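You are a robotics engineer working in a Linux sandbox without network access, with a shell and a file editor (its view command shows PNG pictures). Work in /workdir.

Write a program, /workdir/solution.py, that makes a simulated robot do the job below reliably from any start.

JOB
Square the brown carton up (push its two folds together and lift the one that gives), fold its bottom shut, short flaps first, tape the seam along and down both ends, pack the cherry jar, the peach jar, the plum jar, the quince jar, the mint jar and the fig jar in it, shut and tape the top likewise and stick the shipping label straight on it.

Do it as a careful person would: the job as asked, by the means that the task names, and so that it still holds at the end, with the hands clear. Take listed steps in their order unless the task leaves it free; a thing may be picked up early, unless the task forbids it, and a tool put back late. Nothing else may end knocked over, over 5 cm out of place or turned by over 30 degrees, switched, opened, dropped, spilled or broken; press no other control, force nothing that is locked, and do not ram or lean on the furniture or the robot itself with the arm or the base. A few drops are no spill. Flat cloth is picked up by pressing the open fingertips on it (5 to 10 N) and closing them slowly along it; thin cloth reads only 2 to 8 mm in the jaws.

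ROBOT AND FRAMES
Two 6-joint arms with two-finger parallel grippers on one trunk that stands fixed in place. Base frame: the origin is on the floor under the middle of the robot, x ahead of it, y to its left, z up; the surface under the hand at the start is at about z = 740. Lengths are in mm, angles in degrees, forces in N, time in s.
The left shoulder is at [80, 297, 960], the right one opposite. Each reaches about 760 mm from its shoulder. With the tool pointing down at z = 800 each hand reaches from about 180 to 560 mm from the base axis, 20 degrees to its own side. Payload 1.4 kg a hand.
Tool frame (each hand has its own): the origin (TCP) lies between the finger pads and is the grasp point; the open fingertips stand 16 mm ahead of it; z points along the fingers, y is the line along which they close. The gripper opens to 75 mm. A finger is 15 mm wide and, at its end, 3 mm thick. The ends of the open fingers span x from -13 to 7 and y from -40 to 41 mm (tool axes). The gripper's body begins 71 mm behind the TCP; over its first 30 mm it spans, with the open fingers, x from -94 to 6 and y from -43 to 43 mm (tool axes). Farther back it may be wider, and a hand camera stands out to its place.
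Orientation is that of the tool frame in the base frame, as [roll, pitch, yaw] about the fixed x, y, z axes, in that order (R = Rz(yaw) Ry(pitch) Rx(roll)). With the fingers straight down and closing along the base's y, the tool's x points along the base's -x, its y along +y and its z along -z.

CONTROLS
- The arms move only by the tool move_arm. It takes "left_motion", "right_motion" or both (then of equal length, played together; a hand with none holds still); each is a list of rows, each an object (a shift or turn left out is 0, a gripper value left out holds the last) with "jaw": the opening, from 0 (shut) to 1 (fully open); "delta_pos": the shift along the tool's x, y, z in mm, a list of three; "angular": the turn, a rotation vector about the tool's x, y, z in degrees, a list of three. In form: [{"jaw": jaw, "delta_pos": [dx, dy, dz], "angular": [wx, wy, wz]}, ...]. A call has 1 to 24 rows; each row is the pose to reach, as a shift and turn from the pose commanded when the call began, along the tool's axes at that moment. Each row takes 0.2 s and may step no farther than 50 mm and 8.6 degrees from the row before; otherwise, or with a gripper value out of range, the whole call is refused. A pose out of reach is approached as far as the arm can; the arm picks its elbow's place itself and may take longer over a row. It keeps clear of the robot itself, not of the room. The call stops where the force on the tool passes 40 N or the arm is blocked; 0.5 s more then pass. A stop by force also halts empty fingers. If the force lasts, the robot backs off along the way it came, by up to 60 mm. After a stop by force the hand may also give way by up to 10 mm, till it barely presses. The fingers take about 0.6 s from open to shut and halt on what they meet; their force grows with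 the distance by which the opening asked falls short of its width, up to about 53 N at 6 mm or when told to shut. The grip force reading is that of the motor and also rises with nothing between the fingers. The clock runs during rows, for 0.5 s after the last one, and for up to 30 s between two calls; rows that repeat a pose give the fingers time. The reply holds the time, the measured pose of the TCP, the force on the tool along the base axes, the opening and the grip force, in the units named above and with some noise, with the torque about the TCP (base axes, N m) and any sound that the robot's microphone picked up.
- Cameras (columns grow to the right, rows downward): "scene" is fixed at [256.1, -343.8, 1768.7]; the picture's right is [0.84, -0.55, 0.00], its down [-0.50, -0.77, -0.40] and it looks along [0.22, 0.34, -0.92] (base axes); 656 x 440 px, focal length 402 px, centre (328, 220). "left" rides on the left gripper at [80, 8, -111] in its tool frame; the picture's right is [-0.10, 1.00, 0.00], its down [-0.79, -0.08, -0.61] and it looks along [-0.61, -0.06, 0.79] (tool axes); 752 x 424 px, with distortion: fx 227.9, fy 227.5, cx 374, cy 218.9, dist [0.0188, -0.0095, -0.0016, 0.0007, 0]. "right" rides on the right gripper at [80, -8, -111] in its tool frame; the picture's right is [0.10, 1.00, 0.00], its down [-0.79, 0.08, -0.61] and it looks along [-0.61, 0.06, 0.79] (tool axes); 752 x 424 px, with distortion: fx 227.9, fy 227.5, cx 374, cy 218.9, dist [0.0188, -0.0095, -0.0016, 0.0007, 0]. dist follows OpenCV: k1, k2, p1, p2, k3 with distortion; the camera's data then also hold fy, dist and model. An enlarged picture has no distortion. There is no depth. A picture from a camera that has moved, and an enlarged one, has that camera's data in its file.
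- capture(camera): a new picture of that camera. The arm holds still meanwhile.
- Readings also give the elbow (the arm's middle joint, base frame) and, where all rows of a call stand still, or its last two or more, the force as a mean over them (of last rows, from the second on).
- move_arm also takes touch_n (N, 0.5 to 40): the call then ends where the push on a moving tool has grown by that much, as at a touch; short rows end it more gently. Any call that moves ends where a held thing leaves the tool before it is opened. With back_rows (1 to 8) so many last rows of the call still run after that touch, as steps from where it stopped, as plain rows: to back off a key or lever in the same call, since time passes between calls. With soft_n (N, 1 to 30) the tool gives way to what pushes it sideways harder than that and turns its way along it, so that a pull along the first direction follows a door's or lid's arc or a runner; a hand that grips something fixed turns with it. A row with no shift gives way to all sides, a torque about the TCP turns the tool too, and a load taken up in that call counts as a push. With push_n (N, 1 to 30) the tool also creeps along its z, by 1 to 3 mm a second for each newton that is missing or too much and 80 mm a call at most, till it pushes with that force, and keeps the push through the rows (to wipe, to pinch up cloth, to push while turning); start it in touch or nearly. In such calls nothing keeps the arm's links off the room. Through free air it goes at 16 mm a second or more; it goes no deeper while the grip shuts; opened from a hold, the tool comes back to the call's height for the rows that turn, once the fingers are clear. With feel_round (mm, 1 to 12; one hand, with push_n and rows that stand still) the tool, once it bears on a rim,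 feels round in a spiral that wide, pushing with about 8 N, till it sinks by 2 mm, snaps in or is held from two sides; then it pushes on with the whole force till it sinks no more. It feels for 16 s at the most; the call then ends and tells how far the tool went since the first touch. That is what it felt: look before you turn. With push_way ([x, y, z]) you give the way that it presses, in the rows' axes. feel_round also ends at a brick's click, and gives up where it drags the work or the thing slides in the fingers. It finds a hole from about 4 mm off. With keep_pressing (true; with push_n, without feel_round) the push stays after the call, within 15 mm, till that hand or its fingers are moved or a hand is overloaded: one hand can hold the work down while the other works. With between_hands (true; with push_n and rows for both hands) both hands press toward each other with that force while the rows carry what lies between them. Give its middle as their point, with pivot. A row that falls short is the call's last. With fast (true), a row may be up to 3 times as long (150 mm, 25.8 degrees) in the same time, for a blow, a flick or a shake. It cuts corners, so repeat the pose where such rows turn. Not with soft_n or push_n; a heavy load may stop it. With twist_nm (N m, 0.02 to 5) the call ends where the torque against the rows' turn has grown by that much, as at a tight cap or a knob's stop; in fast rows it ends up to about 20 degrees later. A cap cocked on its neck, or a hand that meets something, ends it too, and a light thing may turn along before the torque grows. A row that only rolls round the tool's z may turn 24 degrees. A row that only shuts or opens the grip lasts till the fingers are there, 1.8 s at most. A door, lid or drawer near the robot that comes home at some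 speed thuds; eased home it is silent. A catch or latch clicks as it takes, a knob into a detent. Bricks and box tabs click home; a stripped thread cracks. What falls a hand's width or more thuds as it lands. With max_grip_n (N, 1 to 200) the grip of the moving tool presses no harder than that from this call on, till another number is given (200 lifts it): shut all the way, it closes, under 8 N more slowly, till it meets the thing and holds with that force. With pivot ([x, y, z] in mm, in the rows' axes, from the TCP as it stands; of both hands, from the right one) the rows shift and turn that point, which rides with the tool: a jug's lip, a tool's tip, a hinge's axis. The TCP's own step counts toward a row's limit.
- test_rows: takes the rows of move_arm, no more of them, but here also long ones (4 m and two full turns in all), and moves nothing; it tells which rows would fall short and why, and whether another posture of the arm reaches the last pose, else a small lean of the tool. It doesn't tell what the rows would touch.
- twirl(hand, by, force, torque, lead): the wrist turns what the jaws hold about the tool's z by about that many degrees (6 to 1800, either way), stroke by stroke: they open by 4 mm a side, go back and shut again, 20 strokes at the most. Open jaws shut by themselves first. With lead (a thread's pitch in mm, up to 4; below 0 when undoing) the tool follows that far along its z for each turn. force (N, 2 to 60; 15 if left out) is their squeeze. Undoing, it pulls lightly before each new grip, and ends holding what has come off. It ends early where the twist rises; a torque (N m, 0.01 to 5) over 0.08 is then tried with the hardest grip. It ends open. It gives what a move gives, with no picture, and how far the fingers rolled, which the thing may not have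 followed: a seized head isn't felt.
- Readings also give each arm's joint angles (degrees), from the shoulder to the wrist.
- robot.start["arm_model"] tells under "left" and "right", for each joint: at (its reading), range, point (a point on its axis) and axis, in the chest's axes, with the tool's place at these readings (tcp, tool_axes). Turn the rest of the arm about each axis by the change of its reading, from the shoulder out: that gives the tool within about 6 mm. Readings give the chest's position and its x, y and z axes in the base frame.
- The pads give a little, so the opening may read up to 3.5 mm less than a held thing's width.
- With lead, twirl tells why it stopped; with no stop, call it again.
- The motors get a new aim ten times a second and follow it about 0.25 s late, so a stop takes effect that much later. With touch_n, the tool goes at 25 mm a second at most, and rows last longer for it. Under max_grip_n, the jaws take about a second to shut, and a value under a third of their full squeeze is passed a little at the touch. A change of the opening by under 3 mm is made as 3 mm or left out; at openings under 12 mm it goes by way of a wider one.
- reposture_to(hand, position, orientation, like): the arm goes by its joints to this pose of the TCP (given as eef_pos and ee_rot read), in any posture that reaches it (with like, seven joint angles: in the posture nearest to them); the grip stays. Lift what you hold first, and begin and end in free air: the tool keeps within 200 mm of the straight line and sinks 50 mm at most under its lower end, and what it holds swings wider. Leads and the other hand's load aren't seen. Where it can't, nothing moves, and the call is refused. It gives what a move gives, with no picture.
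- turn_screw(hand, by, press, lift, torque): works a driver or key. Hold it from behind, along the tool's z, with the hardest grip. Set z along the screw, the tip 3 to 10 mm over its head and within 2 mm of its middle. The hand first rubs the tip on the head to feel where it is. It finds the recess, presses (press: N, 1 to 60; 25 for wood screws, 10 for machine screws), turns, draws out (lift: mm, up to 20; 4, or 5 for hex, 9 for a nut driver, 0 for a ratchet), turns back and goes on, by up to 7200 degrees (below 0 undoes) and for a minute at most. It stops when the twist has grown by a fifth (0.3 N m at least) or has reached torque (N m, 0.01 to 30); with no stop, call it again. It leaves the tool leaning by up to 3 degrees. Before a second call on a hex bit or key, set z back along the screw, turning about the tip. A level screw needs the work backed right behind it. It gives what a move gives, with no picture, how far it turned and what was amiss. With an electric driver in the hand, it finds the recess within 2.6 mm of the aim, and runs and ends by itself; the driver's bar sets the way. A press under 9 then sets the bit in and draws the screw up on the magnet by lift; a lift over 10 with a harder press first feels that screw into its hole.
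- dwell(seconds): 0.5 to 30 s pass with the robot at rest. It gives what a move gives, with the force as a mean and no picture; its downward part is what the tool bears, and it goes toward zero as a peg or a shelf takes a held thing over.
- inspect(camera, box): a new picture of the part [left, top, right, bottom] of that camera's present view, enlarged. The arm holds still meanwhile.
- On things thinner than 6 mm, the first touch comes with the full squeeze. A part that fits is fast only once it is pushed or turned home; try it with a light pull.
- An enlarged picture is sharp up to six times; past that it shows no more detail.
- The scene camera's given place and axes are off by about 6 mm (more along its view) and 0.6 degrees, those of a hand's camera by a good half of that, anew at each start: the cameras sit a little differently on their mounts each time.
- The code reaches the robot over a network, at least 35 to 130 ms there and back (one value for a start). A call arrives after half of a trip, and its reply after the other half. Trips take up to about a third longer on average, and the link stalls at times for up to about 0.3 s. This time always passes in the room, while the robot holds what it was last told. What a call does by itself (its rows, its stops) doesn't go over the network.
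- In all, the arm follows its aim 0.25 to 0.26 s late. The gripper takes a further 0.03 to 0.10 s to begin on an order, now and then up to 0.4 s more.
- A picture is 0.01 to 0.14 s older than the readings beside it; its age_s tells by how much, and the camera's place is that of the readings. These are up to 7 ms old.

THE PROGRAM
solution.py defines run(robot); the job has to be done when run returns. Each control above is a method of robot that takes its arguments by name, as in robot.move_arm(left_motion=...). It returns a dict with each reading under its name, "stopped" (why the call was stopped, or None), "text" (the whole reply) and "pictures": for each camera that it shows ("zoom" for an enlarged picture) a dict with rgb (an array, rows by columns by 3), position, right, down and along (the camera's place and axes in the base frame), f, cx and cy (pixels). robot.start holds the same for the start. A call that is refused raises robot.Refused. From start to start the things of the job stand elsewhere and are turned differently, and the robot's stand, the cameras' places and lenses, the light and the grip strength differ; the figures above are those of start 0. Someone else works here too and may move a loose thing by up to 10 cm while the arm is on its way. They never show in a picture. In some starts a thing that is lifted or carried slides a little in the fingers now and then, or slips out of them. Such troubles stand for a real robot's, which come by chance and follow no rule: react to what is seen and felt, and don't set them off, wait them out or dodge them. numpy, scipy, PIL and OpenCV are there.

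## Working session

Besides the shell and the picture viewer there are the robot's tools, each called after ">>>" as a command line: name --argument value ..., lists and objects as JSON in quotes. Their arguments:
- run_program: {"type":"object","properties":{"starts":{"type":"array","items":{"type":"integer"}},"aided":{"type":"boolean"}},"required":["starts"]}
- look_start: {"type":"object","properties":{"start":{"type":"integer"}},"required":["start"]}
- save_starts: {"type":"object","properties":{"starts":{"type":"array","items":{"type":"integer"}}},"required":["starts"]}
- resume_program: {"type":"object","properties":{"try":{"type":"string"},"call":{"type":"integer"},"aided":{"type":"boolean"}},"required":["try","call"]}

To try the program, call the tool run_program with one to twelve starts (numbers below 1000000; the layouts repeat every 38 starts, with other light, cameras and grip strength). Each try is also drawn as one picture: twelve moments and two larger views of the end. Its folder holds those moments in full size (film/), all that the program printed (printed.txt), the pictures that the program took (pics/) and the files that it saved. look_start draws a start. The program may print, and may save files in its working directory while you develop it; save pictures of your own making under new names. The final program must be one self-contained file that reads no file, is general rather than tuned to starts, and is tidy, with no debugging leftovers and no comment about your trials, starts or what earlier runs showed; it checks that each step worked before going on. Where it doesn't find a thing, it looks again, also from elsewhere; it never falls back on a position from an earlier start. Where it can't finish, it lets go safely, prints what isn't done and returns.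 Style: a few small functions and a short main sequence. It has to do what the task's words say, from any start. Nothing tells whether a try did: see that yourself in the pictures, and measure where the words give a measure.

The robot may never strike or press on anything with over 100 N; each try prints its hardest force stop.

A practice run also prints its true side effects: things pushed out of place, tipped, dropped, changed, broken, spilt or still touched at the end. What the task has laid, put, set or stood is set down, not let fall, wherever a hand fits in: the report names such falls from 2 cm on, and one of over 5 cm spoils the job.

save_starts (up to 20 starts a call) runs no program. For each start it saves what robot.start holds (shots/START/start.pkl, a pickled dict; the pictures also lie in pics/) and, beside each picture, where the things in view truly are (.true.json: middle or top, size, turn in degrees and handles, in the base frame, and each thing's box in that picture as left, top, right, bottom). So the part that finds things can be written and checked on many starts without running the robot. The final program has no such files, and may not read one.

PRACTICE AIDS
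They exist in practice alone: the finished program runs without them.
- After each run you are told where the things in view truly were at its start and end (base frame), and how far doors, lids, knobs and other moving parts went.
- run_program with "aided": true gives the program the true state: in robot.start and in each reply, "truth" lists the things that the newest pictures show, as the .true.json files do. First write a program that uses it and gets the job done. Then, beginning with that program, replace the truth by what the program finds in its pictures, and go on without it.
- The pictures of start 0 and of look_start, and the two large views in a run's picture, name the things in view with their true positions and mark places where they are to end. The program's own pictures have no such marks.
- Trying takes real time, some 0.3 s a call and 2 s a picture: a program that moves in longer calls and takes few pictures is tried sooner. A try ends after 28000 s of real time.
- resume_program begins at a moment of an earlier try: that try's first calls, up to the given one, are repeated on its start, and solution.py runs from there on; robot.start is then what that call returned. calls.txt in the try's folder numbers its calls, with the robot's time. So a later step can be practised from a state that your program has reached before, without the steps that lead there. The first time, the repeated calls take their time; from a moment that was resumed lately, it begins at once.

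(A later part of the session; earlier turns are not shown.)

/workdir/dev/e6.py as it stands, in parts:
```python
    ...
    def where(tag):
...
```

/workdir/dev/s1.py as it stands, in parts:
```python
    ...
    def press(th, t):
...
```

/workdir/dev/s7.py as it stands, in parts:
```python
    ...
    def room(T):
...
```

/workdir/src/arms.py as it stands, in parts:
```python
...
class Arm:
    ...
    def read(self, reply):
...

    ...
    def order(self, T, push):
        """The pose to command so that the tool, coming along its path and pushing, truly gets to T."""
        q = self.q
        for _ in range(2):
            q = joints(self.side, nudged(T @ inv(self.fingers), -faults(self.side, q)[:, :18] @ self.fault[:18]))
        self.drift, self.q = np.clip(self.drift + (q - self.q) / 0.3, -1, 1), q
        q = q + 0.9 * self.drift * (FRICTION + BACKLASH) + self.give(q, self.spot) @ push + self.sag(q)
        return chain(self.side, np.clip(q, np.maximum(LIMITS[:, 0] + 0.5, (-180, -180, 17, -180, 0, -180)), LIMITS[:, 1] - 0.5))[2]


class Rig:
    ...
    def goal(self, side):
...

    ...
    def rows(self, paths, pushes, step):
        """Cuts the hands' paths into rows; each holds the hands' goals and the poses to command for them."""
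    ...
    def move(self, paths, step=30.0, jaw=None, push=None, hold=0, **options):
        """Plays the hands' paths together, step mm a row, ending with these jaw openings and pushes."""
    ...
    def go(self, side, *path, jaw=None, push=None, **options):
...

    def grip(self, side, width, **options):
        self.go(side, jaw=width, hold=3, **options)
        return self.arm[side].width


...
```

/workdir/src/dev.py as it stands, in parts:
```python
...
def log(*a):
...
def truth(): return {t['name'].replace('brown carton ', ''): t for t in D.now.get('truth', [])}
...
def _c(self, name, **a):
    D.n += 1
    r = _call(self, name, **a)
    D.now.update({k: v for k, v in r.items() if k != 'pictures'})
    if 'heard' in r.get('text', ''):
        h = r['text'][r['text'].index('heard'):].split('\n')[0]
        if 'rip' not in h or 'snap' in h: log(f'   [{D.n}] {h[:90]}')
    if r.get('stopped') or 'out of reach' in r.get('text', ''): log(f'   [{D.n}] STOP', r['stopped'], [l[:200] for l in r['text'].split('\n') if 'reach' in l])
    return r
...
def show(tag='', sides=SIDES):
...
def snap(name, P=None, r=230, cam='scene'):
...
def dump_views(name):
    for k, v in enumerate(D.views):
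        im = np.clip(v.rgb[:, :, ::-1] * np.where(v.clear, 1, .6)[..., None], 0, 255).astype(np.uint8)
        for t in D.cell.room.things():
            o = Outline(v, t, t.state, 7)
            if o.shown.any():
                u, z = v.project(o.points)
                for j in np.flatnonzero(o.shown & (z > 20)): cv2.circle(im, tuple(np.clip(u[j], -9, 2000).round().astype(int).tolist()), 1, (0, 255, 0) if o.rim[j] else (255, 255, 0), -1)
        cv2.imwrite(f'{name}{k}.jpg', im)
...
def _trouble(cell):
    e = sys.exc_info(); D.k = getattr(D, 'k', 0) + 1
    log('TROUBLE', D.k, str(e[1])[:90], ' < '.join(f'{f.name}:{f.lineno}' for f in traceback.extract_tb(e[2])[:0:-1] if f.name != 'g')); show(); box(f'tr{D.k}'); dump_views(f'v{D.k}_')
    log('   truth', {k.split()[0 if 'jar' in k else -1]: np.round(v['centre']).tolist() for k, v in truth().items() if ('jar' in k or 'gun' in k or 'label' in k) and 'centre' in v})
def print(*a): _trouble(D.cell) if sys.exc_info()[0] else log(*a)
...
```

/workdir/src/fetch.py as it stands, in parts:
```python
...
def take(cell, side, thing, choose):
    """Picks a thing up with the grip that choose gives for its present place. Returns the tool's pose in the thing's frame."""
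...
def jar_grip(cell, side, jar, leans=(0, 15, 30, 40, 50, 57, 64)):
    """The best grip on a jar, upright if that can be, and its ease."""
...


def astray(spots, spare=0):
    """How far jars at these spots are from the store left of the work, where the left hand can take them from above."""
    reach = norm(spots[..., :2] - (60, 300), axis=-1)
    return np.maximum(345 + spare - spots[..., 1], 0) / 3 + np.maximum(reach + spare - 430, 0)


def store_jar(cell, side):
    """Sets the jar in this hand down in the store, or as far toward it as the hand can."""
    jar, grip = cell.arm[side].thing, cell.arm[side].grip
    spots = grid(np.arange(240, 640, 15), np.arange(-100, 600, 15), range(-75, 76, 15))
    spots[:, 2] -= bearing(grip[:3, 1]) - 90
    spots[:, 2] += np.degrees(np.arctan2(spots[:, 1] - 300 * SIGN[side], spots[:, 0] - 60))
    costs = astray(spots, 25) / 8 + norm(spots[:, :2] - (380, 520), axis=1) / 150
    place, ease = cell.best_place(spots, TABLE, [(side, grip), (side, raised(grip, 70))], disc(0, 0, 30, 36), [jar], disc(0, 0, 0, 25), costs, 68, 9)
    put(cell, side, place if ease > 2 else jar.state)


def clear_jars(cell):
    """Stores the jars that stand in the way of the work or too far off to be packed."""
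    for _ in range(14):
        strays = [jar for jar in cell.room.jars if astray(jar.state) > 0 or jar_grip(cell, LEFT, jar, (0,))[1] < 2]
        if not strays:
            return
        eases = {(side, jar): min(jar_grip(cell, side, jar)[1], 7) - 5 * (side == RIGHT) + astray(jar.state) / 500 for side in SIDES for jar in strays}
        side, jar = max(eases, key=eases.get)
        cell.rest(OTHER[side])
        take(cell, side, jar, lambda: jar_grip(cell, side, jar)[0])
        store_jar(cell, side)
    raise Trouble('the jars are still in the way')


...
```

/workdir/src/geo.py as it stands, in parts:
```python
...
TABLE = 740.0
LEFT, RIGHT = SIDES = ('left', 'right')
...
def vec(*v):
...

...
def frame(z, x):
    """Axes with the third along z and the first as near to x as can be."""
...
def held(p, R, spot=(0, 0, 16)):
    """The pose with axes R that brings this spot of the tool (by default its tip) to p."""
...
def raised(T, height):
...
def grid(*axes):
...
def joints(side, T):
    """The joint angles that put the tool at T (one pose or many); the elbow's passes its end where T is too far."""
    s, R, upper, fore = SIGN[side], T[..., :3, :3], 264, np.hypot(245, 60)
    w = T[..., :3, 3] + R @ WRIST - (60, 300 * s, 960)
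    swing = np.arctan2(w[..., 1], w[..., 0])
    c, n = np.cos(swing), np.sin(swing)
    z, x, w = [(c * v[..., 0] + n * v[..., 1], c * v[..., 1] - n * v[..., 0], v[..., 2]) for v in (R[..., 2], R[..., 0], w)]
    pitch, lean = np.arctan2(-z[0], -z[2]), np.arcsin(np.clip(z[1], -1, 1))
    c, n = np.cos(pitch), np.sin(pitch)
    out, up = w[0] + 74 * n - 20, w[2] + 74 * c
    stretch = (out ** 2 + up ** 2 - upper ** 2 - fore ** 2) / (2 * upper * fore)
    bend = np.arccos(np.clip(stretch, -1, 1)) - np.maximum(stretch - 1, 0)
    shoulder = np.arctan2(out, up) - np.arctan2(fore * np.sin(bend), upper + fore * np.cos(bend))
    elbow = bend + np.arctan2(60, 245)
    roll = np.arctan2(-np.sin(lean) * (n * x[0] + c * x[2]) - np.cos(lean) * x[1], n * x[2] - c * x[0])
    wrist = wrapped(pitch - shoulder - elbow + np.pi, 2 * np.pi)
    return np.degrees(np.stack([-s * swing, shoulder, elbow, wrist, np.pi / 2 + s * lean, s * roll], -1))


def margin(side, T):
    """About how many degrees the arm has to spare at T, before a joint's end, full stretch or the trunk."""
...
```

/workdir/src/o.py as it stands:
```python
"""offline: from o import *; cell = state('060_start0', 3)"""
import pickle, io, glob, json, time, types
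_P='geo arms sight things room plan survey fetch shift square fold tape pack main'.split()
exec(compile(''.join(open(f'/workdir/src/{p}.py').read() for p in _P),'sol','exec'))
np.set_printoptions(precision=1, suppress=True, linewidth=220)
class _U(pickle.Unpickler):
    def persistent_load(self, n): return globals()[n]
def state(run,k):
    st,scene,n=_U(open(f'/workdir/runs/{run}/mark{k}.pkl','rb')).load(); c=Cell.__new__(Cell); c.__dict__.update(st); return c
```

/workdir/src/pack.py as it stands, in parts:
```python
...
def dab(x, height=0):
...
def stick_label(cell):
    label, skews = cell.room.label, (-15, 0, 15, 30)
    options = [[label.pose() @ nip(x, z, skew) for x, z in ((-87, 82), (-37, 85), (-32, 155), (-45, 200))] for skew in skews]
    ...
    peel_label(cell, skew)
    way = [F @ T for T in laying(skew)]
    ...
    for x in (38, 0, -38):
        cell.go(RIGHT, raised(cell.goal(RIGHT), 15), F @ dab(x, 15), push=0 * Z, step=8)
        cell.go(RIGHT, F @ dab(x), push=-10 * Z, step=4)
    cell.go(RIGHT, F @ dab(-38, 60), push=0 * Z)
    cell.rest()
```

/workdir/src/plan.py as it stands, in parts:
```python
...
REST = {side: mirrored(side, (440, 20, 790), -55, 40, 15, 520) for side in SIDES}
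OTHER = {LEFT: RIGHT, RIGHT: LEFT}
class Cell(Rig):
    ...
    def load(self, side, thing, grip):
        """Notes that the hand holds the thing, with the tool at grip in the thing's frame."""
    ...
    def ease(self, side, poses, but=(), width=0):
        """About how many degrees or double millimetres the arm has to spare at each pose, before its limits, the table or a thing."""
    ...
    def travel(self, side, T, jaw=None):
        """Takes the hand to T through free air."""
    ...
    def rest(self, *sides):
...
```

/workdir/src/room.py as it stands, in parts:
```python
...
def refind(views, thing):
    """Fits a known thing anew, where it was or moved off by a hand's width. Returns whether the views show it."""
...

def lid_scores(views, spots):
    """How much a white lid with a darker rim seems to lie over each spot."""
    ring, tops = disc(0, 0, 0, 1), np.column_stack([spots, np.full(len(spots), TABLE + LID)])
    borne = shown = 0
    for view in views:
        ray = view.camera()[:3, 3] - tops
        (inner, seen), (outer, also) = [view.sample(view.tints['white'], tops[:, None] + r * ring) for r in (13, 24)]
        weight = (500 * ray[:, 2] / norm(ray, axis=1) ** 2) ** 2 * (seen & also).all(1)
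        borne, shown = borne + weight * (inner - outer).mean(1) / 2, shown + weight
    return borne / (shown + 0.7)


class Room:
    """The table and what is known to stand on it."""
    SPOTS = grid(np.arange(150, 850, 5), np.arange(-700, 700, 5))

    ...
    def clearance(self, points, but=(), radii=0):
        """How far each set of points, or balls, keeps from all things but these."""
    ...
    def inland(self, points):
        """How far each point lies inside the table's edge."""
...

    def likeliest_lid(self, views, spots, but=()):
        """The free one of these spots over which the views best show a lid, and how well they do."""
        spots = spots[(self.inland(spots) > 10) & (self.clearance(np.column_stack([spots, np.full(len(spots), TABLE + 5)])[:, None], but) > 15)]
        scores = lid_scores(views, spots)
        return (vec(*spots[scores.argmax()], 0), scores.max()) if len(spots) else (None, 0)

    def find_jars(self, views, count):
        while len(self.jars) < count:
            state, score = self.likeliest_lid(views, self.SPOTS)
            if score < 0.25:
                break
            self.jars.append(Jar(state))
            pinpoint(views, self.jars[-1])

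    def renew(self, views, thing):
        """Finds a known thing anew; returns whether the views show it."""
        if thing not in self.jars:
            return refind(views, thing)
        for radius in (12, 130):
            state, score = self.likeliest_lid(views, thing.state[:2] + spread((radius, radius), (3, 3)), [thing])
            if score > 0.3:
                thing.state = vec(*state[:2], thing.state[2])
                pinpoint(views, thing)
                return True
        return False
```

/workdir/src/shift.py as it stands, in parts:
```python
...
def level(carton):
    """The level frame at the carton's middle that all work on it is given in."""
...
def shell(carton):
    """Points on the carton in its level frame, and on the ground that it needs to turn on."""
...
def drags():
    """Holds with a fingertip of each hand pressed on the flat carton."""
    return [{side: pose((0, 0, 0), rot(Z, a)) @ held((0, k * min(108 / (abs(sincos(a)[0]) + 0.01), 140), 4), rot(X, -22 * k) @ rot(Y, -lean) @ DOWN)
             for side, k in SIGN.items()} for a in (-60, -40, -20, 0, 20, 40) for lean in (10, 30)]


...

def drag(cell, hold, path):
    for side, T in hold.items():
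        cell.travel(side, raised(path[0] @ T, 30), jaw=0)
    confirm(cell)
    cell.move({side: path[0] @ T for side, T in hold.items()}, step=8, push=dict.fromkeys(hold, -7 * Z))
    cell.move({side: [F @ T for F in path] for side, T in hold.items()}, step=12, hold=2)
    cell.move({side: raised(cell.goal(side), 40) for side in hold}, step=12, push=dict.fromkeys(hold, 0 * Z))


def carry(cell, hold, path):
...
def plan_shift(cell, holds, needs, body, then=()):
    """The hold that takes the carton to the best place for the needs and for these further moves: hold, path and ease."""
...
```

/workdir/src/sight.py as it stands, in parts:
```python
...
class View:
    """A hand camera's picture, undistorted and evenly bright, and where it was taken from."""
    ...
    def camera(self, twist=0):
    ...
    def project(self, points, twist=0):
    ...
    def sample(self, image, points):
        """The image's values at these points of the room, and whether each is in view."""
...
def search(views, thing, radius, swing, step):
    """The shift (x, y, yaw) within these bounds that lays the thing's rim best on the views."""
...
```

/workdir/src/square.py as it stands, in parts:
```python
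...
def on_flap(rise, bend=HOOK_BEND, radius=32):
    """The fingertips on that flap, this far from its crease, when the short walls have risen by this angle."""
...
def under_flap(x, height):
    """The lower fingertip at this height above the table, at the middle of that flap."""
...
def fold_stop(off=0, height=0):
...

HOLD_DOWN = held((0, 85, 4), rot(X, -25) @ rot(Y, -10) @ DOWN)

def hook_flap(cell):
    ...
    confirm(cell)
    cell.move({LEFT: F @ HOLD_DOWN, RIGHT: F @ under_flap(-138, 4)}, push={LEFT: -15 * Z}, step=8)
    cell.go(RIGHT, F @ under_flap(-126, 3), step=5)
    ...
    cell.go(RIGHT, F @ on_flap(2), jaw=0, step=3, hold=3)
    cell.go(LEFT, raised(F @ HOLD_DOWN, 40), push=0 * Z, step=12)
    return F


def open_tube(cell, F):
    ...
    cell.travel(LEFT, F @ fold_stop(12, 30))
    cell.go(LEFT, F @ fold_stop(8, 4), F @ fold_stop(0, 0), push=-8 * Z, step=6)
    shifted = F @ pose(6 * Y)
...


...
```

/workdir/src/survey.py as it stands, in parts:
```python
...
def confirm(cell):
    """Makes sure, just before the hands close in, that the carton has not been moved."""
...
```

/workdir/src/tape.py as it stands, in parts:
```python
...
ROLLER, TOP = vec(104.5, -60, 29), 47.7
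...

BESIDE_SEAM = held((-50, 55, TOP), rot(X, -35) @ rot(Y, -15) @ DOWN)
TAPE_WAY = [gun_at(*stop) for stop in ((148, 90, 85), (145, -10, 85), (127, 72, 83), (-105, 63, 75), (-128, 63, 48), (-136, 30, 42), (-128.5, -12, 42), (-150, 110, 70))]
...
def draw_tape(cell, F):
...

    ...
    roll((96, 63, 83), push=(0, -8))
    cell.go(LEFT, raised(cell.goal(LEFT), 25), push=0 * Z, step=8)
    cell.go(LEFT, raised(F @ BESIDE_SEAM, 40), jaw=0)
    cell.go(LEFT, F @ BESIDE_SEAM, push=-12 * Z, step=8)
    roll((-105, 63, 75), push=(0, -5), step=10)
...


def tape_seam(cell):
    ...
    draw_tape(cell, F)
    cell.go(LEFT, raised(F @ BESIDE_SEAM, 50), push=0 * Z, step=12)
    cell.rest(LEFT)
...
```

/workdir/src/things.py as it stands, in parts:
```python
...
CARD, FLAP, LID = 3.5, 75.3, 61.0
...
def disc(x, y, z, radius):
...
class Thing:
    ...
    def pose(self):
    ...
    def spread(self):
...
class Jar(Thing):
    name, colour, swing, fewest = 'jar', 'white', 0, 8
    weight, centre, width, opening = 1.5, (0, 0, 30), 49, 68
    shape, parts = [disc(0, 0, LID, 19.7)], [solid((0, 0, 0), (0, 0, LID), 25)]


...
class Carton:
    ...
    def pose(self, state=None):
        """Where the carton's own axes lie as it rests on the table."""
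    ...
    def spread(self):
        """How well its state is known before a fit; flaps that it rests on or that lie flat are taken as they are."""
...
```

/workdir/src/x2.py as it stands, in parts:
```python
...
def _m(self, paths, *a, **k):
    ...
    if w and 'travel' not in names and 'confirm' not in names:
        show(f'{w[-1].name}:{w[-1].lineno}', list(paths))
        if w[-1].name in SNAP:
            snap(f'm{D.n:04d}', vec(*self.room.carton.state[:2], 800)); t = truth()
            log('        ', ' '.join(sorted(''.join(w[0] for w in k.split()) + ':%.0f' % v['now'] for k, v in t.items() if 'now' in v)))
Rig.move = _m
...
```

```bash
cd /workdir/src; cat > t.py <<'E'
from o import *
for run in ('060_start0','060_start26'):
    c=state(run,3); ca=c.room.carton
    needs=[(LEFT, HOLD_DOWN), (RIGHT, under_flap(-142, 3)), (RIGHT, under_flap(-142, 40)), (RIGHT, on_flap(2))]
    print([margin(s,level(ca)@T).round() for s,T in needs],[c.ease(s,(level(ca)@T)[None],[ca]).round() for s,T in needs])
    hold,path,e=plan_shift(c,drags(),needs,shell(ca))
    for s,T in hold.items():
        print(s,(path[0]@T)[:3,3],joints(s,path[0]@T), c.arm[s].fault)
        c.arm[s].goal=raised(path[0]@T,30); c.arm[s].q=joints(s,c.arm[s].goal); c.arm[s].told=c.arm[s].order(c.arm[s].goal,0*Z)
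        for g,o in c.rows({s:[path[0]@T]},{s:-7*Z},8): print(g[s][:3,3],o[s][:3,3],joints(s,o[s]))
E
python3 t.py
```

```text
[np.float64(34.0), np.float64(-1.0), np.float64(-1.0), np.float64(21.0)] [array([34.]), array([-1.]), array([-1.]), array([21.])]
left [535.8 129.4 763. ] [11.4 53.4 82.2 19.6 62.2 -6.4] [-0.2 -0.5 -1.5  0.4 -1.   4.9  0.1  0.1  0.7  0.5  1.8  1.9 -0.5 -0.1 -0.  -1.2 -2.6 -0.1 -1.1  0.9 11.3 -0.2 -0.1 -0.1]
[535.8 129.4 785.5] [538.1 132.3 773.5] [ 12.3  51.5  82.2  21.4  64.9 -12.3]
[535.8 129.4 778. ] [535.7 134.1 763.1] [ 12.3  52.5  82.6  20.6  65.3 -12.4]
[535.8 129.4 770.5] [533.3 135.9 752.8] [ 12.3  53.6  83.   19.8  65.7 -12.6]
[535.8 129.4 763. ] [530.8 137.8 742.6] [ 12.3  54.7  83.3  19.1  66.2 -12.7]
right [ 390.7 -122.1  763. ] [ 29.4  25.6 138.7 -17.9 105.3  60.6] [ 0.4 -0.2 -0.  -1.6  0.6 -0.7  0.   0.1  0.4  0.4 -2.  -2.   1.6  0.1 -0.2 -0.6 -1.  -0.6 -0.6  1.3  2.7 -0.2 -0.3 -0. ]
[ 390.7 -122.1  785.5] [ 392.2 -115.4  779.5] [ 29.3  22.6 136.4 -11.4 103.7  62.8]
[ 390.7 -122.1  778. ] [ 387.4 -118.   768.5] [ 29.3  24.3 136.9 -12.6 103.7  62.6]
[ 390.7 -122.1  770.5] [ 383.6 -120.   758.3] [ 29.3  26.1 137.2 -13.7 103.6  62.5]
[ 390.7 -122.1  763. ] [ 379.8 -122.   748.2] [ 29.3  27.9 137.5 -14.8 103.6  62.3]
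[np.float64(6.0), np.float64(-54.0), np.float64(-54.0), np.float64(-44.0)] [array([6.]), array([-54.]), array([-54.]), array([-44.])]
left [424.4 244.3 763. ] [  3.5  25.5 139.8 -21.8  87.3  35.3] [-0.6 -0.7 -0.2 -2.  -1.4  0.5  0.   0.2  0.5  0.6  4.8  1.6  1.8 -0.3  0.2 -0.9 -0.9 -0.3 -1.4 -3.3  4.3 -0.9 -0.1  0.1]
[424.4 244.3 785.5] [416.7 245.8 776.1] [  5.   21.2 139.7 -15.8  90.6  34. ]
[424.4 244.3 778. ] [412.7 246.7 766. ] [  5.   23.  140.1 -17.1  90.8  33.8]
[424.4 244.3 770.5] [408.6 247.6 755.9] [  5.   24.9 140.4 -18.4  90.9  33.6]
[424.4 244.3 763. ] [404.5 248.5 746. ] [  5.   26.8 140.6 -19.6  91.   33.4]
right [532.7  11.3 763. ] [27.2 60.3 69.7 17.4 72.3 13.5] [ 0.4 -0.1 -0.9 -3.5  0.3 -0.7  0.   0.1  0.7  0.4 -5.2 -1.8  0.2  0.3 -0.2 -0.4 -1.4  0.1  3.3  0.4 -0.1  0.3  0.2 -0. ]
[532.7  11.3 785.5] [527.2  10.  776.6] [27.  60.1 65.9 24.6 71.3 15.4]
[532.7  11.3 778. ] [524.2   7.2 764.9] [27.  61.1 66.5 24.  71.7 15.3]
[532.7  11.3 770.5] [521.8   4.7 753.8] [27.  62.1 66.8 23.5 72.  15.1]
[532.7  11.3 763. ] [519.4   2.2 742.9] [27.  63.1 67.2 22.9 72.4 14.9]
```

```bash
cd /workdir/src; ls ../runs/060_start9/pics | head -70 | tr '\n' ' '; cat ../runs/060_start9/pics/$(ls ../runs/060_start9/pics | grep json | tail -3 | head -1); grep capture ../runs/060_start9/calls.txt | tr '\n' ' '; cat off.py | head -44
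```

```text
000_left.json 000_left.png 000_right.json 000_right.png 000_scene.json 000_scene.png 002_left.json 002_left.png 003_right.json 003_right.png 006_left.json 006_left.png 009_left.json 009_left.png 011_left.json 011_left.png 014_left.json 014_left.png 016_left.json 016_left.png 019_left.json 019_left.png 021_left.json 021_left.png 024_left.json 024_left.png 026_left.json 026_left.png 029_left.json 029_left.png 034_right.json 034_right.png 037_right.json 037_right.png 039_right.json 039_right.png 042_right.json 042_right.png 044_right.json 044_right.png 047_right.json 047_right.png 049_right.json 049_right.png 052_right.json 052_right.png 054_right.json 054_right.png 057_right.json 057_right.png 063_left.json 063_left.png 065_left.json 065_left.png 067_left.json 067_left.png 069_left.json 069_left.png 073_zoom.json 073_zoom.png 081_left.json 081_left.png 082_right.json 082_right.png 084_left.json 084_left.png 086_left.json 086_left.png 090_zoom.json 090_zoom.png {"position": [546.7, 213.3, 896.2], "right": [0.3205, 0.9409, 0.1094], "down": [0.1598, -0.1676, 0.9728], "along": [0.9336, -0.2944, -0.2041], "f": 227.9, "cx": 374.0, "cy": 218.9, "fy": 227.5, "dist": [0.0188, -0.0095, -0.0016, 0.0007, 0], "model": "radial", "age_s": 0.087}2 4.2 s capture 3 4.3 s capture 5 9.0 s capture 7 14.4 s capture 9 17.3 s capture 11 21.5 s capture 13 26.3 s capture 15 29.1 s capture 17 33.4 s capture 19 37.9 s capture 21 39.6 s capture 23 43.1 s capture 27 52.7 s capture 29 58.2 s capture 31 61.2 s capture 33 65.6 s capture 35 70.1 s capture 37 73.0 s capture 39 77.5 s capture 41 81.8 s capture 43 83.7 s capture 45 87.2 s capture 49 112.4 s capture 51 113.5 s capture 53 115.0 s capture 55 116.2 s capture 65 130.3 s capture 66 130.4 s capture 68 134.2 s capture 70 135.7 s capture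 80 149.8 s capture 81 149.9 s capture 83 154.5 s capture 93 168.9 s capture 94 169.0 s capture 96 172.9 s capture 98 174.4 s capture import pickle,sys,time
for _f in ('geo','arms','sight','things','room','plan'): exec(compile(open(f'/workdir/src/{_f}.py').read(),_f+'.py','exec'))
np.set_printoptions(precision=1,suppress=True,linewidth=200)
STARTS=(0,4,8,9,14,16,19,20,26,28,31,34)
class Stub:
    def __init__(s,side): s.side,s.fault,s.gain=side,FAULT_MEAN.copy(),np.ones(3); s.width=0
    def slack(s): return s._slack
    def true(s): return s.reading
def load(st):
    V=pickle.load(open(f'/workdir/runs/058_start{st}/views.pkl','rb')); arms={s:Stub(s) for s in SIDES}; views=[]; tr={}
    home={v['side']:v['reading'] for v in V[:2]}
    for v in V:
        for s in SIDES: arms[s].reading=home[s]
        a=arms[v['side']]; a.reading,a.angles,a._slack,a.width=v['reading'],v['angles'],v['slack'],v['width']
        p=dict(v['pic']); p['rgb']=cv2.imdecode(p['rgb'],1)
        views.append(View(a,arms[LEFT if a.side==RIGHT else RIGHT],p))
        for t in v['truth']: tr[t['name']]=t
    return arms,views,tr
def draw(view,things=(),reach=2,scale=1):
    im=np.clip(view.rgb[:,:,::-1]*np.where(view.clear,1,.6)[...,None],0,255).astype(np.uint8); im=cv2.resize(im,None,fx=scale,fy=scale,interpolation=cv2.INTER_CUBIC)
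    for t in things:
        o=Outline(view,t,t.state,7)
        if not o.shown.any(): continue
        seen,found,target,normal=edges(view,o,reach); u=view.project(o.points)[0]
        for k in np.flatnonzero(seen):
            cv2.circle(im,tuple(np.round((u[k]+.5)*scale-.5).astype(int).tolist()),1 if scale>1 else 0,((0,255,0) if o.rim[k] else (255,255,0)) if found[k] else (255,0,255),-1)
    return im
def mont(ims,cols,sc=1):
    ims=[cv2.resize(i,None,fx=sc,fy=sc,interpolation=cv2.INTER_AREA) for i in ims]
    while len(ims)%cols: ims.append(ims[0]*0)
    cv2.imwrite('/workdir/pics/a.png',np.vstack([np.hstack(ims[i:i+cols]) for i in range(0,len(ims),cols)]))
def flat_truth(tr):
    t=tr['brown carton']; p=vec(*t['centre'][:2]); yaw=t['yaw']+90
    s,c=sincos(yaw); return vec(*(p-75*vec(-s,c)),yaw)
def loadc(st):
    arms,views,tr=load(st); f,s=pickle.load(open('/workdir/src/cal.pkl','rb'))[st]
    for k in SIDES: arms[k].fault=f[k]
    c=Carton(s); return arms,views,tr,c,placed(*c.state[:3])@inv(placed(*flat_truth(tr)))
def fitall(views,t,sd,reaches=(6,4,3,2,2),ok=.4):
    n=len(t.state); d=np.zeros((n+48,n+48)); d[:n,:n]=np.diag(vec(*sd)**2); S=[]
    for v in views:
        x,a,sup=refine(v,t,d,0,reaches); S.append(round(float(sup),2))
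        if sup>ok: t.state=t.state+x[:n]; d=a
    return S,np.sqrt(d.diagonal()[:n])
```

```bash
cd /workdir/src; cat >> o.py <<'E'
def views_of(run,k=1):
    c=state(run,k); out=[]
    first={s:json.load(open(f'/workdir/runs/{run}/pics/000_{s}.json')) for s in SIDES}; c0=state(run,0)
    for f in sorted(glob.glob(f'/workdir/runs/{run}/pics/*.json'))[3:]:
        side=f[f.rindex('_')+1:-5]
        if side not in SIDES: continue
        p=json.load(open(f)); p['rgb']=cv2.imread(f[:-4]+'png')[:,:,::-1]; p={a:np.array(b) if isinstance(b,list) else b for a,b in p.items()}
        cam=lambda p: pose(p['position'],frame(vec(*p['along']),vec(*p['right'])))
        a=c.arm[side]; a.reading=a.told=cam(p)@inv(inv(c0.arm[side].reading)@cam(first[side])); a.angles=joints(side,a.reading); a.width=0
        o=c.arm[OTHER[side]]; o.reading=o.told=REST[o.side]; o.angles=joints(o.side,o.reading)
        v=View(a,o,p); v.name=f[f.rindex('/')+1:-5]; out.append(v)
    return c,out
def mont(ims,cols,sc=1):
    ims=[cv2.resize(i,None,fx=sc,fy=sc,interpolation=cv2.INTER_AREA) for i in ims]
    while len(ims)%cols: ims.append(ims[0]*0)
    cv2.imwrite('/workdir/pics/a.png',np.vstack([np.hstack(ims[i:i+cols]) for i in range(0,len(ims),cols)]))
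def bgr(v): return np.clip(v.rgb[:,:,::-1]*np.where(v.clear,1,.6)[...,None],0,255).astype(np.uint8)
def ortho(v,c,z,r=45,k=1.2):
    n=int(2*r*k); g=grid(np.linspace(r,-r,n),np.linspace(r,-r,n))+c[:2]; u,d=v.project(np.column_stack([g,np.full(len(g),z)]))
    return cv2.remap(bgr(v),u.reshape(n,n,2).astype('f4'),None,cv2.INTER_LINEAR)
E
cat > t.py <<'E'
from o import *
ims=[]
for run,j,sel in (('060_start9',(690,195),(0,1,9,10,11,22,23,26,28)),('060_start20',(514,43),(0,1,2,9,22,23,24,25,28)),('060_start20',(480,266),(0,1,2,9,22,23,24,25,28)),('060_start16',(680,201),(0,1,2,9,10,22,23,24,25))):
    c,V=views_of(run); ims+=[ortho(V[k],vec(*j),801,45,1.6) for k in sel]
mont(ims,9)
E
python3 t.py
```

```text
(no output)
```

View /workdir/pics/a.png

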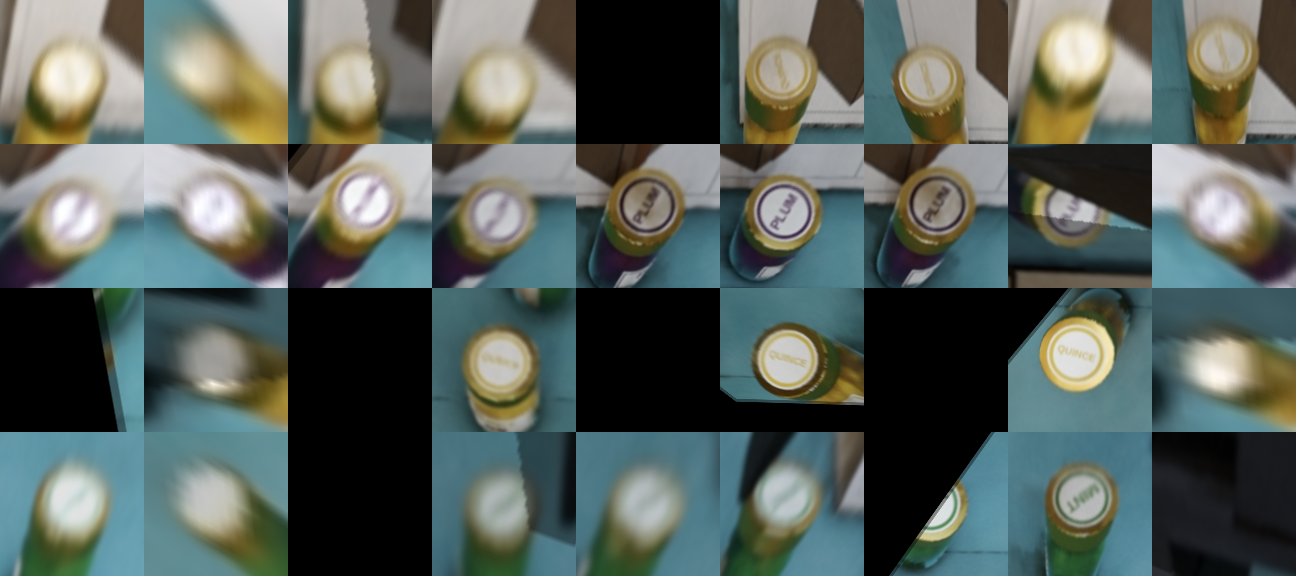

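```bash
cd /workdir/src; cat > t.py <<'E'
from o import *
def new(views, spots, ri=11, ro=22, kb=.25, w0=.0, kw=.08, pw=2):
    ring, tops = disc(0, 0, 0, 1/1.035), np.column_stack([spots, np.full(len(spots), TABLE + LID)])
    borne = shown = 0
    for view in views:
        ray = view.camera()[:3, 3] - tops
        (inner, seen), (outer, also) = [view.sample(view.rgb, tops[:, None] + r * ring) for r in (ri, ro)]
        blue = (inner[..., 2] - outer[..., 2]) / (inner[..., 2] + outer[..., 2] + 20)
        warm = (outer[..., 0] - outer[..., 2]) / (outer.sum(-1) + 20)
        pale = (inner.min(-1)/(inner.max(-1)+20)-.5)/.12
        weight = (500 * ray[:, 2] / norm(ray, axis=1) ** 2) ** pw * (seen & also).all(1)
        borne, shown = borne + weight * np.clip(np.minimum(np.minimum(blue / kb, (warm-w0) / kw),pale), -1, 1).mean(1), shown + weight
    return borne / (shown + 0.7)
D={r:views_of(r) for r in ('060_start9','060_start20','060_start16','060_start26','060_start32','060_start0')}
def ev(f,c,V):
    S=Room.SPOTS; S=S[c.room.inland(S)>10]; s=f(V,S); J=np.array([j.state[:2] for j in c.room.jars]); d=norm(S[:,None]-J,axis=2)
    return np.array([s[d[:,k]<9].max() for k in range(6)]), s[d.min(1)>25].max()
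for name,f in (('old',lid_scores),('new',new),('ro23',lambda v,s:new(v,s,ro=23.5)),('w0',lambda v,s:new(v,s,w0=-.03,kw=.1))):
    print(name)
    for r,(c,V) in D.items():
        t,fa=ev(f,c,V[:22]); print('  ',r,(100*t).round(),round(100*fa))
    for r,ks in (('060_start9',(22,23)),('060_start20',(22,23,24,25,28,29))):
        c,V=D[r]; print('   near',[((100*t[t>0]).round().astype(int).tolist(),round(100*fa)) for t,fa in (ev(f,c,[V[k]]) for k in ks)])
E
OMP_NUM_THREADS=1 python3 t.py
```

```text
old
   060_start9 [65. 61. 63. 48. 46. 28.] 32
   060_start20 [68. 66. 77. 59. 55. 53.] 33
   060_start16 [60. 56. 63. 51. 34. 28.] 20
   060_start26 [70. 65. 65. 48. 49. 50.] 35
   060_start32 [63. 69. 71. 59. 51. 37.] 29
   060_start0 [70. 71. 63. 61. 52. 43.] 28
   near [([21], 35), ([23], 56)]
   near [([19], 42), ([70, 56, 46], 43), ([20], 41), ([31, 67], 54), ([12, 7, 15], 23), ([31], 43)]
new
   060_start9 [59. 54. 60. 46. 40. 19.] 34
   060_start20 [75. 50. 77. 53. 50. 66.] 54
   060_start16 [60. 49. 44. 30.  4. 32.] 29
   060_start26 [75. 54. 63. 67. 52. 56.] 30
   060_start32 [64. 77. 59. 55. 55. 54.] 44
   060_start0 [66. 77. 60. 58. 47. 57.] 43
   near [([56], 35), ([61], 46)]
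   near [([67], 65), ([71, 59, 83], 40), ([63], 63), ([34, 64], 47), ([12, 3, 15], 21), ([67], 65)]
ro23
   060_start9 [48. 38. 43. 36. 27. 18.] 31
   060_start20 [68. 44. 71. 38. 40. 56.] 55
   060_start16 [44. 32. 32. 15. -0. 28.] 32
   060_start26 [69. 40. 53. 60. 45. 35.] 32
   060_start32 [59. 56. 61. 45. 47. 54.] 47
   060_start0 [56. 66. 53. 51. 38. 57.] 44
   near [([44], 36), ([20], 55)]
   near [([58], 65), ([51, 42, 75], 44), ([66], 64), ([36, 53], 47), ([11, 2, 13], 22), ([58], 66)]
w0
   060_start9 [61. 57. 63. 52. 46. 22.] 34
   060_start20 [75. 52. 77. 60. 54. 71.] 55
   060_start16 [66. 56. 52. 38. 12. 40.] 32
   060_start26 [75. 60. 66. 68. 56. 59.] 30
   060_start32 [68. 80. 64. 61. 59. 54.] 45
   060_start0 [69. 77. 63. 63. 53. 58.] 43
   near [([57], 35), ([62], 52)]
   near [([67], 65), ([72, 62, 83], 42), ([67], 63), ([34, 68], 50), ([12, 4, 18], 21), ([67], 66)]
```

```bash
cd /workdir/src; python3 - <<'E'
s=open('t.py').read()
s=s.replace("pw=2):","pw=2,ks=1,p0=.5):").replace("np.clip(np.minimum(np.minimum(blue / kb, (warm-w0) / kw),pale), -1, 1).mean(1)","(lambda q:q.mean(1)-ks*q.std(1))(np.clip(np.minimum(np.minimum(blue / kb, (warm-w0) / kw),pale), -1, 1))").replace("-.5)/.12","-p0)/.12")
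s=s.replace("S=S[c.room.inland(S)>10];","S=grid(np.arange(150,850,4),np.arange(-300,650,4)); S=S[(c.room.inland(S)>10)&(c.room.clearance(np.column_stack([S,np.full(len(S),745)])[:,None],c.room.jars)>15)];")
s=s.replace("(('old',lid_scores),('new',new),('ro23',lambda v,s:new(v,s,ro=23.5)),('w0',lambda v,s:new(v,s,w0=-.03,kw=.1)))","(('old',lid_scores),('a',lambda v,s:new(v,s,ro=21.5,w0=-.06,kw=.1,ks=.7,kb=.18,p0=.4)),('b',lambda v,s:new(v,s,ro=22.5,w0=-.2,kw=.1,ks=.7,kb=.2,p0=.4)),('c',lambda v,s:new(v,s,ri=12,ro=22,w0=-.1,kw=.15,ks=0.7,kb=.15,p0=.4)))")
open('t.py','w').write(s)
E
OMP_NUM_THREADS=1 python3 t.py
```

```text
old
   060_start9 [67. 61. 62. 57. 46. 28.] 19
   060_start20 [57. 70. 74. 62. 59. 51.] 29
   060_start16 [62. 58. 59. 55. 35. 30.] 21
   060_start26 [67. 60. 63. 55. 52. 50.] 18
   060_start32 [67. 75. 72. 59. 49. 37.] 20
   060_start0 [72. 63. 61. 55. 52. 44.] 28
   near [([23], 39), ([24], 60)]
   near [([18], 41), ([61, 62, 60], 46), ([23], 42), ([34, 73], 14), ([12, 7, 15], 19), ([29], 41)]
a
   060_start9 [62. 63. 50. 55. 47. 13.] 4
   060_start20 [75. 60. 78. 52. 55. 60.] 5
   060_start16 [69. 51. 48. 32.  8. 33.] -1
   060_start26 [74. 57. 76. 76. 56. 62.] 5
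   060_start32 [63. 76. 72. 68. 55. 44.] 1
   060_start0 [75. 80. 63. 38. 56. 49.] 4
   near [([60], 8), ([50], 38)]
   near [([27], 18), ([76, 64, 87], 21), ([62], 13), ([35, 61], 8), ([14, 5, 20], 7), ([45], 19)]
b
   060_start9 [67. 67. 70. 63. 55. 19.] 18
   060_start20 [75. 74. 79. 73. 65. 66.] 16
   060_start16 [77. 66. 69. 54. 23. 35.] 3
   060_start26 [82. 73. 77. 74. 62. 64.] 22
   060_start32 [82. 85. 84. 75. 61. 42.] 9
   060_start0 [76. 81. 70. 56. 65. 55.] 11
   near [([42], 19), ([39], 52)]
   near [([29], 31), ([76, 67, 88], 25), ([36], 25), ([36, 61], 15), ([14, 8, 20], 13), ([48], 30)]
c
   060_start9 [41. 63. 57. 57. 49. 14.] 4
   060_start20 [76. 64. 78. 59. 57. 57.] 6
   060_start16 [65. 52. 58. 40. 13. 32.] -1
   060_start26 [76. 55. 76. 70. 59. 63.] 6
   060_start32 [63. 75. 72. 68. 56. 43.] 2
   060_start0 [74. 80. 63. 45. 56. 48.] 9
   near [([43], 8), ([45], 43)]
   near [([28], 18), ([67, 65, 84], 24), ([51], 17), ([36, 71], 8), ([13, 6, 19], 7), ([46], 19)]
```

```bash
cd /workdir/src; cat > ed.py <<'E'
def sub(f,a,b,n=1):
    s=open(f).read(); assert a in s,(f,a); open(f,'w').write(s.replace(a,b) if n==0 else s.replace(a,b,n))
def fn(f,name,new):
    """replace def name (top-level or method) by new text"""
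    import re
    s=open(f).read(); m=re.search(rf'^( *)def {name}\(.*\n(?:(?:\1 +.*|)\n)*',s,re.M); assert m,(f,name)
    tail=len(m.group(0))-len(m.group(0).rstrip('\n'))
    open(f,'w').write(s[:m.start()]+(new.strip('\n')+'\n'*tail if new else '')+s[m.end():])
E
python3 - <<'E'
from ed import *
sub('geo.py',"bend = np.arccos(np.clip(stretch, -1, 1)) - np.maximum(stretch - 1, 0)","bend = np.arccos(np.clip(stretch, -1, 0.997))")
sub('geo.py',"shoulder, elbow, wrist,","shoulder, elbow - np.maximum(stretch - 0.997, 0), wrist,")
sub('arms.py',"(-180, -180, 17, -180, 0, -180)","(-180, -180, 18.2, -180, 0, -180)")
sub('arms.py','''    def grip(self,''','''    def press(self, paths, pushes, step=6):
        """Brings the tools into touch, and only then builds up their pushes."""
        self.move(paths, step)
        self.move({s: [self.goal(s)] * 3 for s in pushes}, push=pushes)

    def lift(self, height, *sides):
        """Takes the tools' pushes off, and only then lifts them."""
        self.move({s: [self.goal(s)] * 2 for s in sides}, push=dict.fromkeys(sides, 0 * Z))
        self.move({s: raised(self.goal(s), height) for s in sides}, step=15)

    def grip(self,''')
fn('room.py','lid_scores','''
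def lid_scores(views, spots):
    """How much a pale lid with a golden rim all round seems to lie over each spot."""
    ring, tops = disc(0, 0, 0, 1), np.column_stack([spots, np.full(len(spots), TABLE + LID)])
    borne = shown = 0
    for view in views:
        ray = view.camera()[:3, 3] - tops
        (inner, seen), (rim, also) = [view.sample(view.rgb, tops[:, None] + r * ring) for r in (11, 21)]
        signs = np.clip([(inner[..., 2] - rim[..., 2]) / (inner[..., 2] + rim[..., 2] + 20) / 0.18,
                         (rim[..., 0] - rim[..., 2]) / (rim.sum(-1) + 20) / 0.1 + 0.9,
                         (inner.min(-1) / (inner.max(-1) + 20) - 0.4) / 0.12], -1, 1).min(0)
        weight = (500 * ray[:, 2] / norm(ray, axis=1) ** 2) ** 2 * (seen & also).all(1)
        borne, shown = borne + weight * (signs.mean(1) - 0.7 * signs.std(1)), shown + weight
    return borne / (shown + 0.5)
''')
fn('room.py','likeliest_lid','''
    def likeliest_lid(self, views, spots, but=()):
        """The free one of these spots over which the views best show a lid, and how well they do."""
        spots = spots[(self.inland(spots) > 10) & (self.clearance(np.column_stack([spots, np.full(len(spots), TABLE + 5)])[:, None], but) > 15)]
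        if not len(spots):
            return None, 0
        spots = spots[lid_scores(views, spots).argmax()] + spread((5, 5), (1, 1))
        scores = lid_scores(views, spots)
        return spots[scores >= scores.max() - 0.1].mean(0), scores.max()
''')
fn('room.py','find_jars','''
    def find_jars(self, views, count):
        while len(self.jars) < count:
            spot, score = self.likeliest_lid(views, self.SPOTS)
            if score < 0.22:
                break
            self.jars.append(Jar((*spot, 0)))
''')
fn('room.py','renew','''
    def renew(self, views, thing):
        """Finds a known thing anew; returns whether the views show it."""
        if thing not in self.jars:
            return refind(views, thing)
        for radius, least in ((12, 0.25), (140, 0.4)):
            spot, score = self.likeliest_lid(views, thing.state[:2] + spread((radius, radius), (3, 3)), [thing])
            if score > least:
                thing.state = vec(*spot, thing.state[2])
                return True
        return False
''')
sub('things.py','''    name, colour, swing, fewest = 'jar', 'white', 0, 8
''','''    name, colour, moves = 'jar', 'white', 0
''')
sub('fetch.py',"np.maximum(345 + spare - spots[..., 1], 0) / 3 + np.maximum(reach + spare - 430, 0)","np.maximum(315 + 2 * spare - spots[..., 1], 0) / 3 + np.maximum(reach + spare - 445, 0)")
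sub('fetch.py',"astray(spots, 25) / 8 + norm(spots[:, :2] - (380, 520), axis=1) / 150","astray(spots, 15) / 8 - np.minimum(spots[:, 1], 540) / 150 - spots[:, 0] / 300")
sub('fetch.py',"disc(0, 0, 30, 36), [jar]","np.vstack([disc(0, 0, 30, 27), 30 * Z]), [jar]")
sub('fetch.py',"else jar.state)\n","else jar.state)\n    jar.moves += 1\n")
fn('fetch.py','clear_jars','''
def clear_jars(cell):
    """Stores the jars that stand in the way of the work or too far off to be packed."""
    while True:
        strays = [jar for jar in cell.room.jars if jar.moves < 3 and (astray(jar.state) > 0 or jar_grip(cell, LEFT, jar, (0,))[1] < 1)]
        eases = {(side, jar): min(jar_grip(cell, side, jar)[1], 7) - 5 * (side == RIGHT) - 3 * jar.moves + astray(jar.state) / 500 for side in SIDES for jar in strays}
        if not eases:
            return
        side, jar = max(eases, key=eases.get)
        cell.rest(OTHER[side])
        take(cell, side, jar, lambda: jar_grip(cell, side, jar)[0])
        store_jar(cell, side)
''')
fn('shift.py','drag','''
def drag(cell, hold, path):
    for side, T in hold.items():
        cell.travel(side, raised(path[0] @ T, 30), jaw=0)
    confirm(cell)
    cell.press({side: path[0] @ T for side, T in hold.items()}, dict.fromkeys(hold, -7 * Z))
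    cell.move({side: [F @ T for F in path] for side, T in hold.items()}, step=12, hold=2)
    cell.lift(40, *hold)
''')
sub('shift.py',"+ 0.01), 140), 4)","+ 0.01), 140), 7)")
sub('square.py',"held((0, 85, 4),","held((0, 85, 6),")
sub('square.py',"cell.move({LEFT: F @ HOLD_DOWN, RIGHT: F @ under_flap(-138, 4)}, push={LEFT: -15 * Z}, step=8)","cell.press({LEFT: F @ HOLD_DOWN, RIGHT: F @ under_flap(-138, 4)}, {LEFT: -15 * Z})")
sub('square.py',"cell.go(LEFT, raised(F @ HOLD_DOWN, 40), push=0 * Z, step=12)","cell.lift(40, LEFT)")
sub('square.py',"cell.go(LEFT, F @ fold_stop(8, 4), F @ fold_stop(0, 0), push=-8 * Z, step=6)","cell.press({LEFT: [F @ fold_stop(8, 4), F @ fold_stop(0, 1)]}, {LEFT: -8 * Z})")
sub('tape.py',"cell.go(LEFT, raised(cell.goal(LEFT), 25), push=0 * Z, step=8)","cell.lift(25, LEFT)")
sub('tape.py',"cell.go(LEFT, F @ BESIDE_SEAM, push=-12 * Z, step=8)","cell.press({LEFT: F @ BESIDE_SEAM}, {LEFT: -12 * Z})")
sub('tape.py',"cell.go(LEFT, raised(F @ BESIDE_SEAM, 50), push=0 * Z, step=12)","cell.lift(50, LEFT)")
sub('tape.py',"held((-50, 55, TOP),","held((-50, 55, TOP + 2),")
sub('pack.py','''        cell.go(RIGHT, raised(cell.goal(RIGHT), 15), F @ dab(x, 15), push=0 * Z, step=8)
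        cell.go(RIGHT, F @ dab(x), push=-10 * Z, step=4)
    cell.go(RIGHT, F @ dab(-38, 60), push=0 * Z)
''','''        cell.press({RIGHT: [F @ dab(x, 20), F @ dab(x, 2)]}, {RIGHT: -10 * Z})
        cell.lift(20, RIGHT)
''')
sub('dev.py',"enumerate(D.views)","enumerate(getattr(D, 'views', []))")
sub('dev.py',"if f.name != 'g'","if f.name not in ('g', '_m', 'move', 'go', 'grip', 'press')")
sub('dev.py',"log(f'   [{D.n}] STOP', r['stopped'], [l[:200]","log(f'   [{D.n}] STOP', (r['stopped'] or '')[:85], [l[:200]")
sub('dev.py',"str(e[1])[:90]","str(e[1])[:50]")
sub('dev.py',"log('   truth', {","any(w in str(e[1]) for w in ('jar', 'gun', 'held', 'label')) and log('   truth', {")
sub('x2.py',"show(f'{w[-1].name}:{w[-1].lineno}', list(paths))\n        if w[-1].name in SNAP:\n            snap(f'm{D.n:04d}', vec(*self.room.carton.state[:2], 800)); t = truth()\n            log('        ', ' '.join(sorted(''.join(w[0] for w in k.split()) + ':%.0f' % v['now'] for k, v in t.items() if 'now' in v)))",
"tag = f'{w[-1].name[:6]}:{w[-1].lineno}'\n        if w[-1].name in SNAP:\n            snap(f'm{D.n:04d}', vec(*self.room.carton.state[:2], 800)); t = truth()\n            tag += ' ' + ' '.join(sorted(''.join(w[0] for w in k.split()) + ':%.0f' % v['now'] for k, v in t.items() if 'now' in v and 1.5 < v['now'] < 177 and abs(v['now'] - 2) > .5))\n        show(tag, list(paths))")
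E
cat > t.py <<'E'
from o import *
for r in ('060_start9','060_start20','060_start16','060_start26','060_start32','060_start0'):
    c,V=views_of(r); old=np.array([j.state[:2] for j in c.room.jars]); c.room.jars=[]; out=[]
    for k in range(7):
        p,s=c.room.likeliest_lid(V[:22],Room.SPOTS); c.room.jars.append(Jar((*p,0))); out.append((round(100*s),round(norm(old-p,axis=1).min())))
    print(r,out)
E
OMP_NUM_THREADS=1 python3 t.py; ./b.py 3 x2.py w.py
```

```text
060_start9 [(71, 4), (65, 3), (74, 2), (70, 1), (57, 5), (18, 2), (5, 222)]
060_start20 [(83, 3), (81, 3), (67, 4), (67, 2), (71, 2), (65, 3), (6, 234)]
060_start16 [(77, 0), (62, 2), (72, 2), (50, 3), (39, 3), (20, 2), (0, 799)]
060_start26 [(81, 1), (81, 0), (71, 4), (71, 4), (82, 5), (63, 3), (7, 344)]
060_start32 [(83, 1), (82, 1), (76, 3), (79, 4), (66, 1), (47, 6), (4, 50)]
060_start0 [(85, 1), (73, 3), (77, 3), (69, 2), (62, 3), (63, 4), (11, 54)]
1841 lines
```

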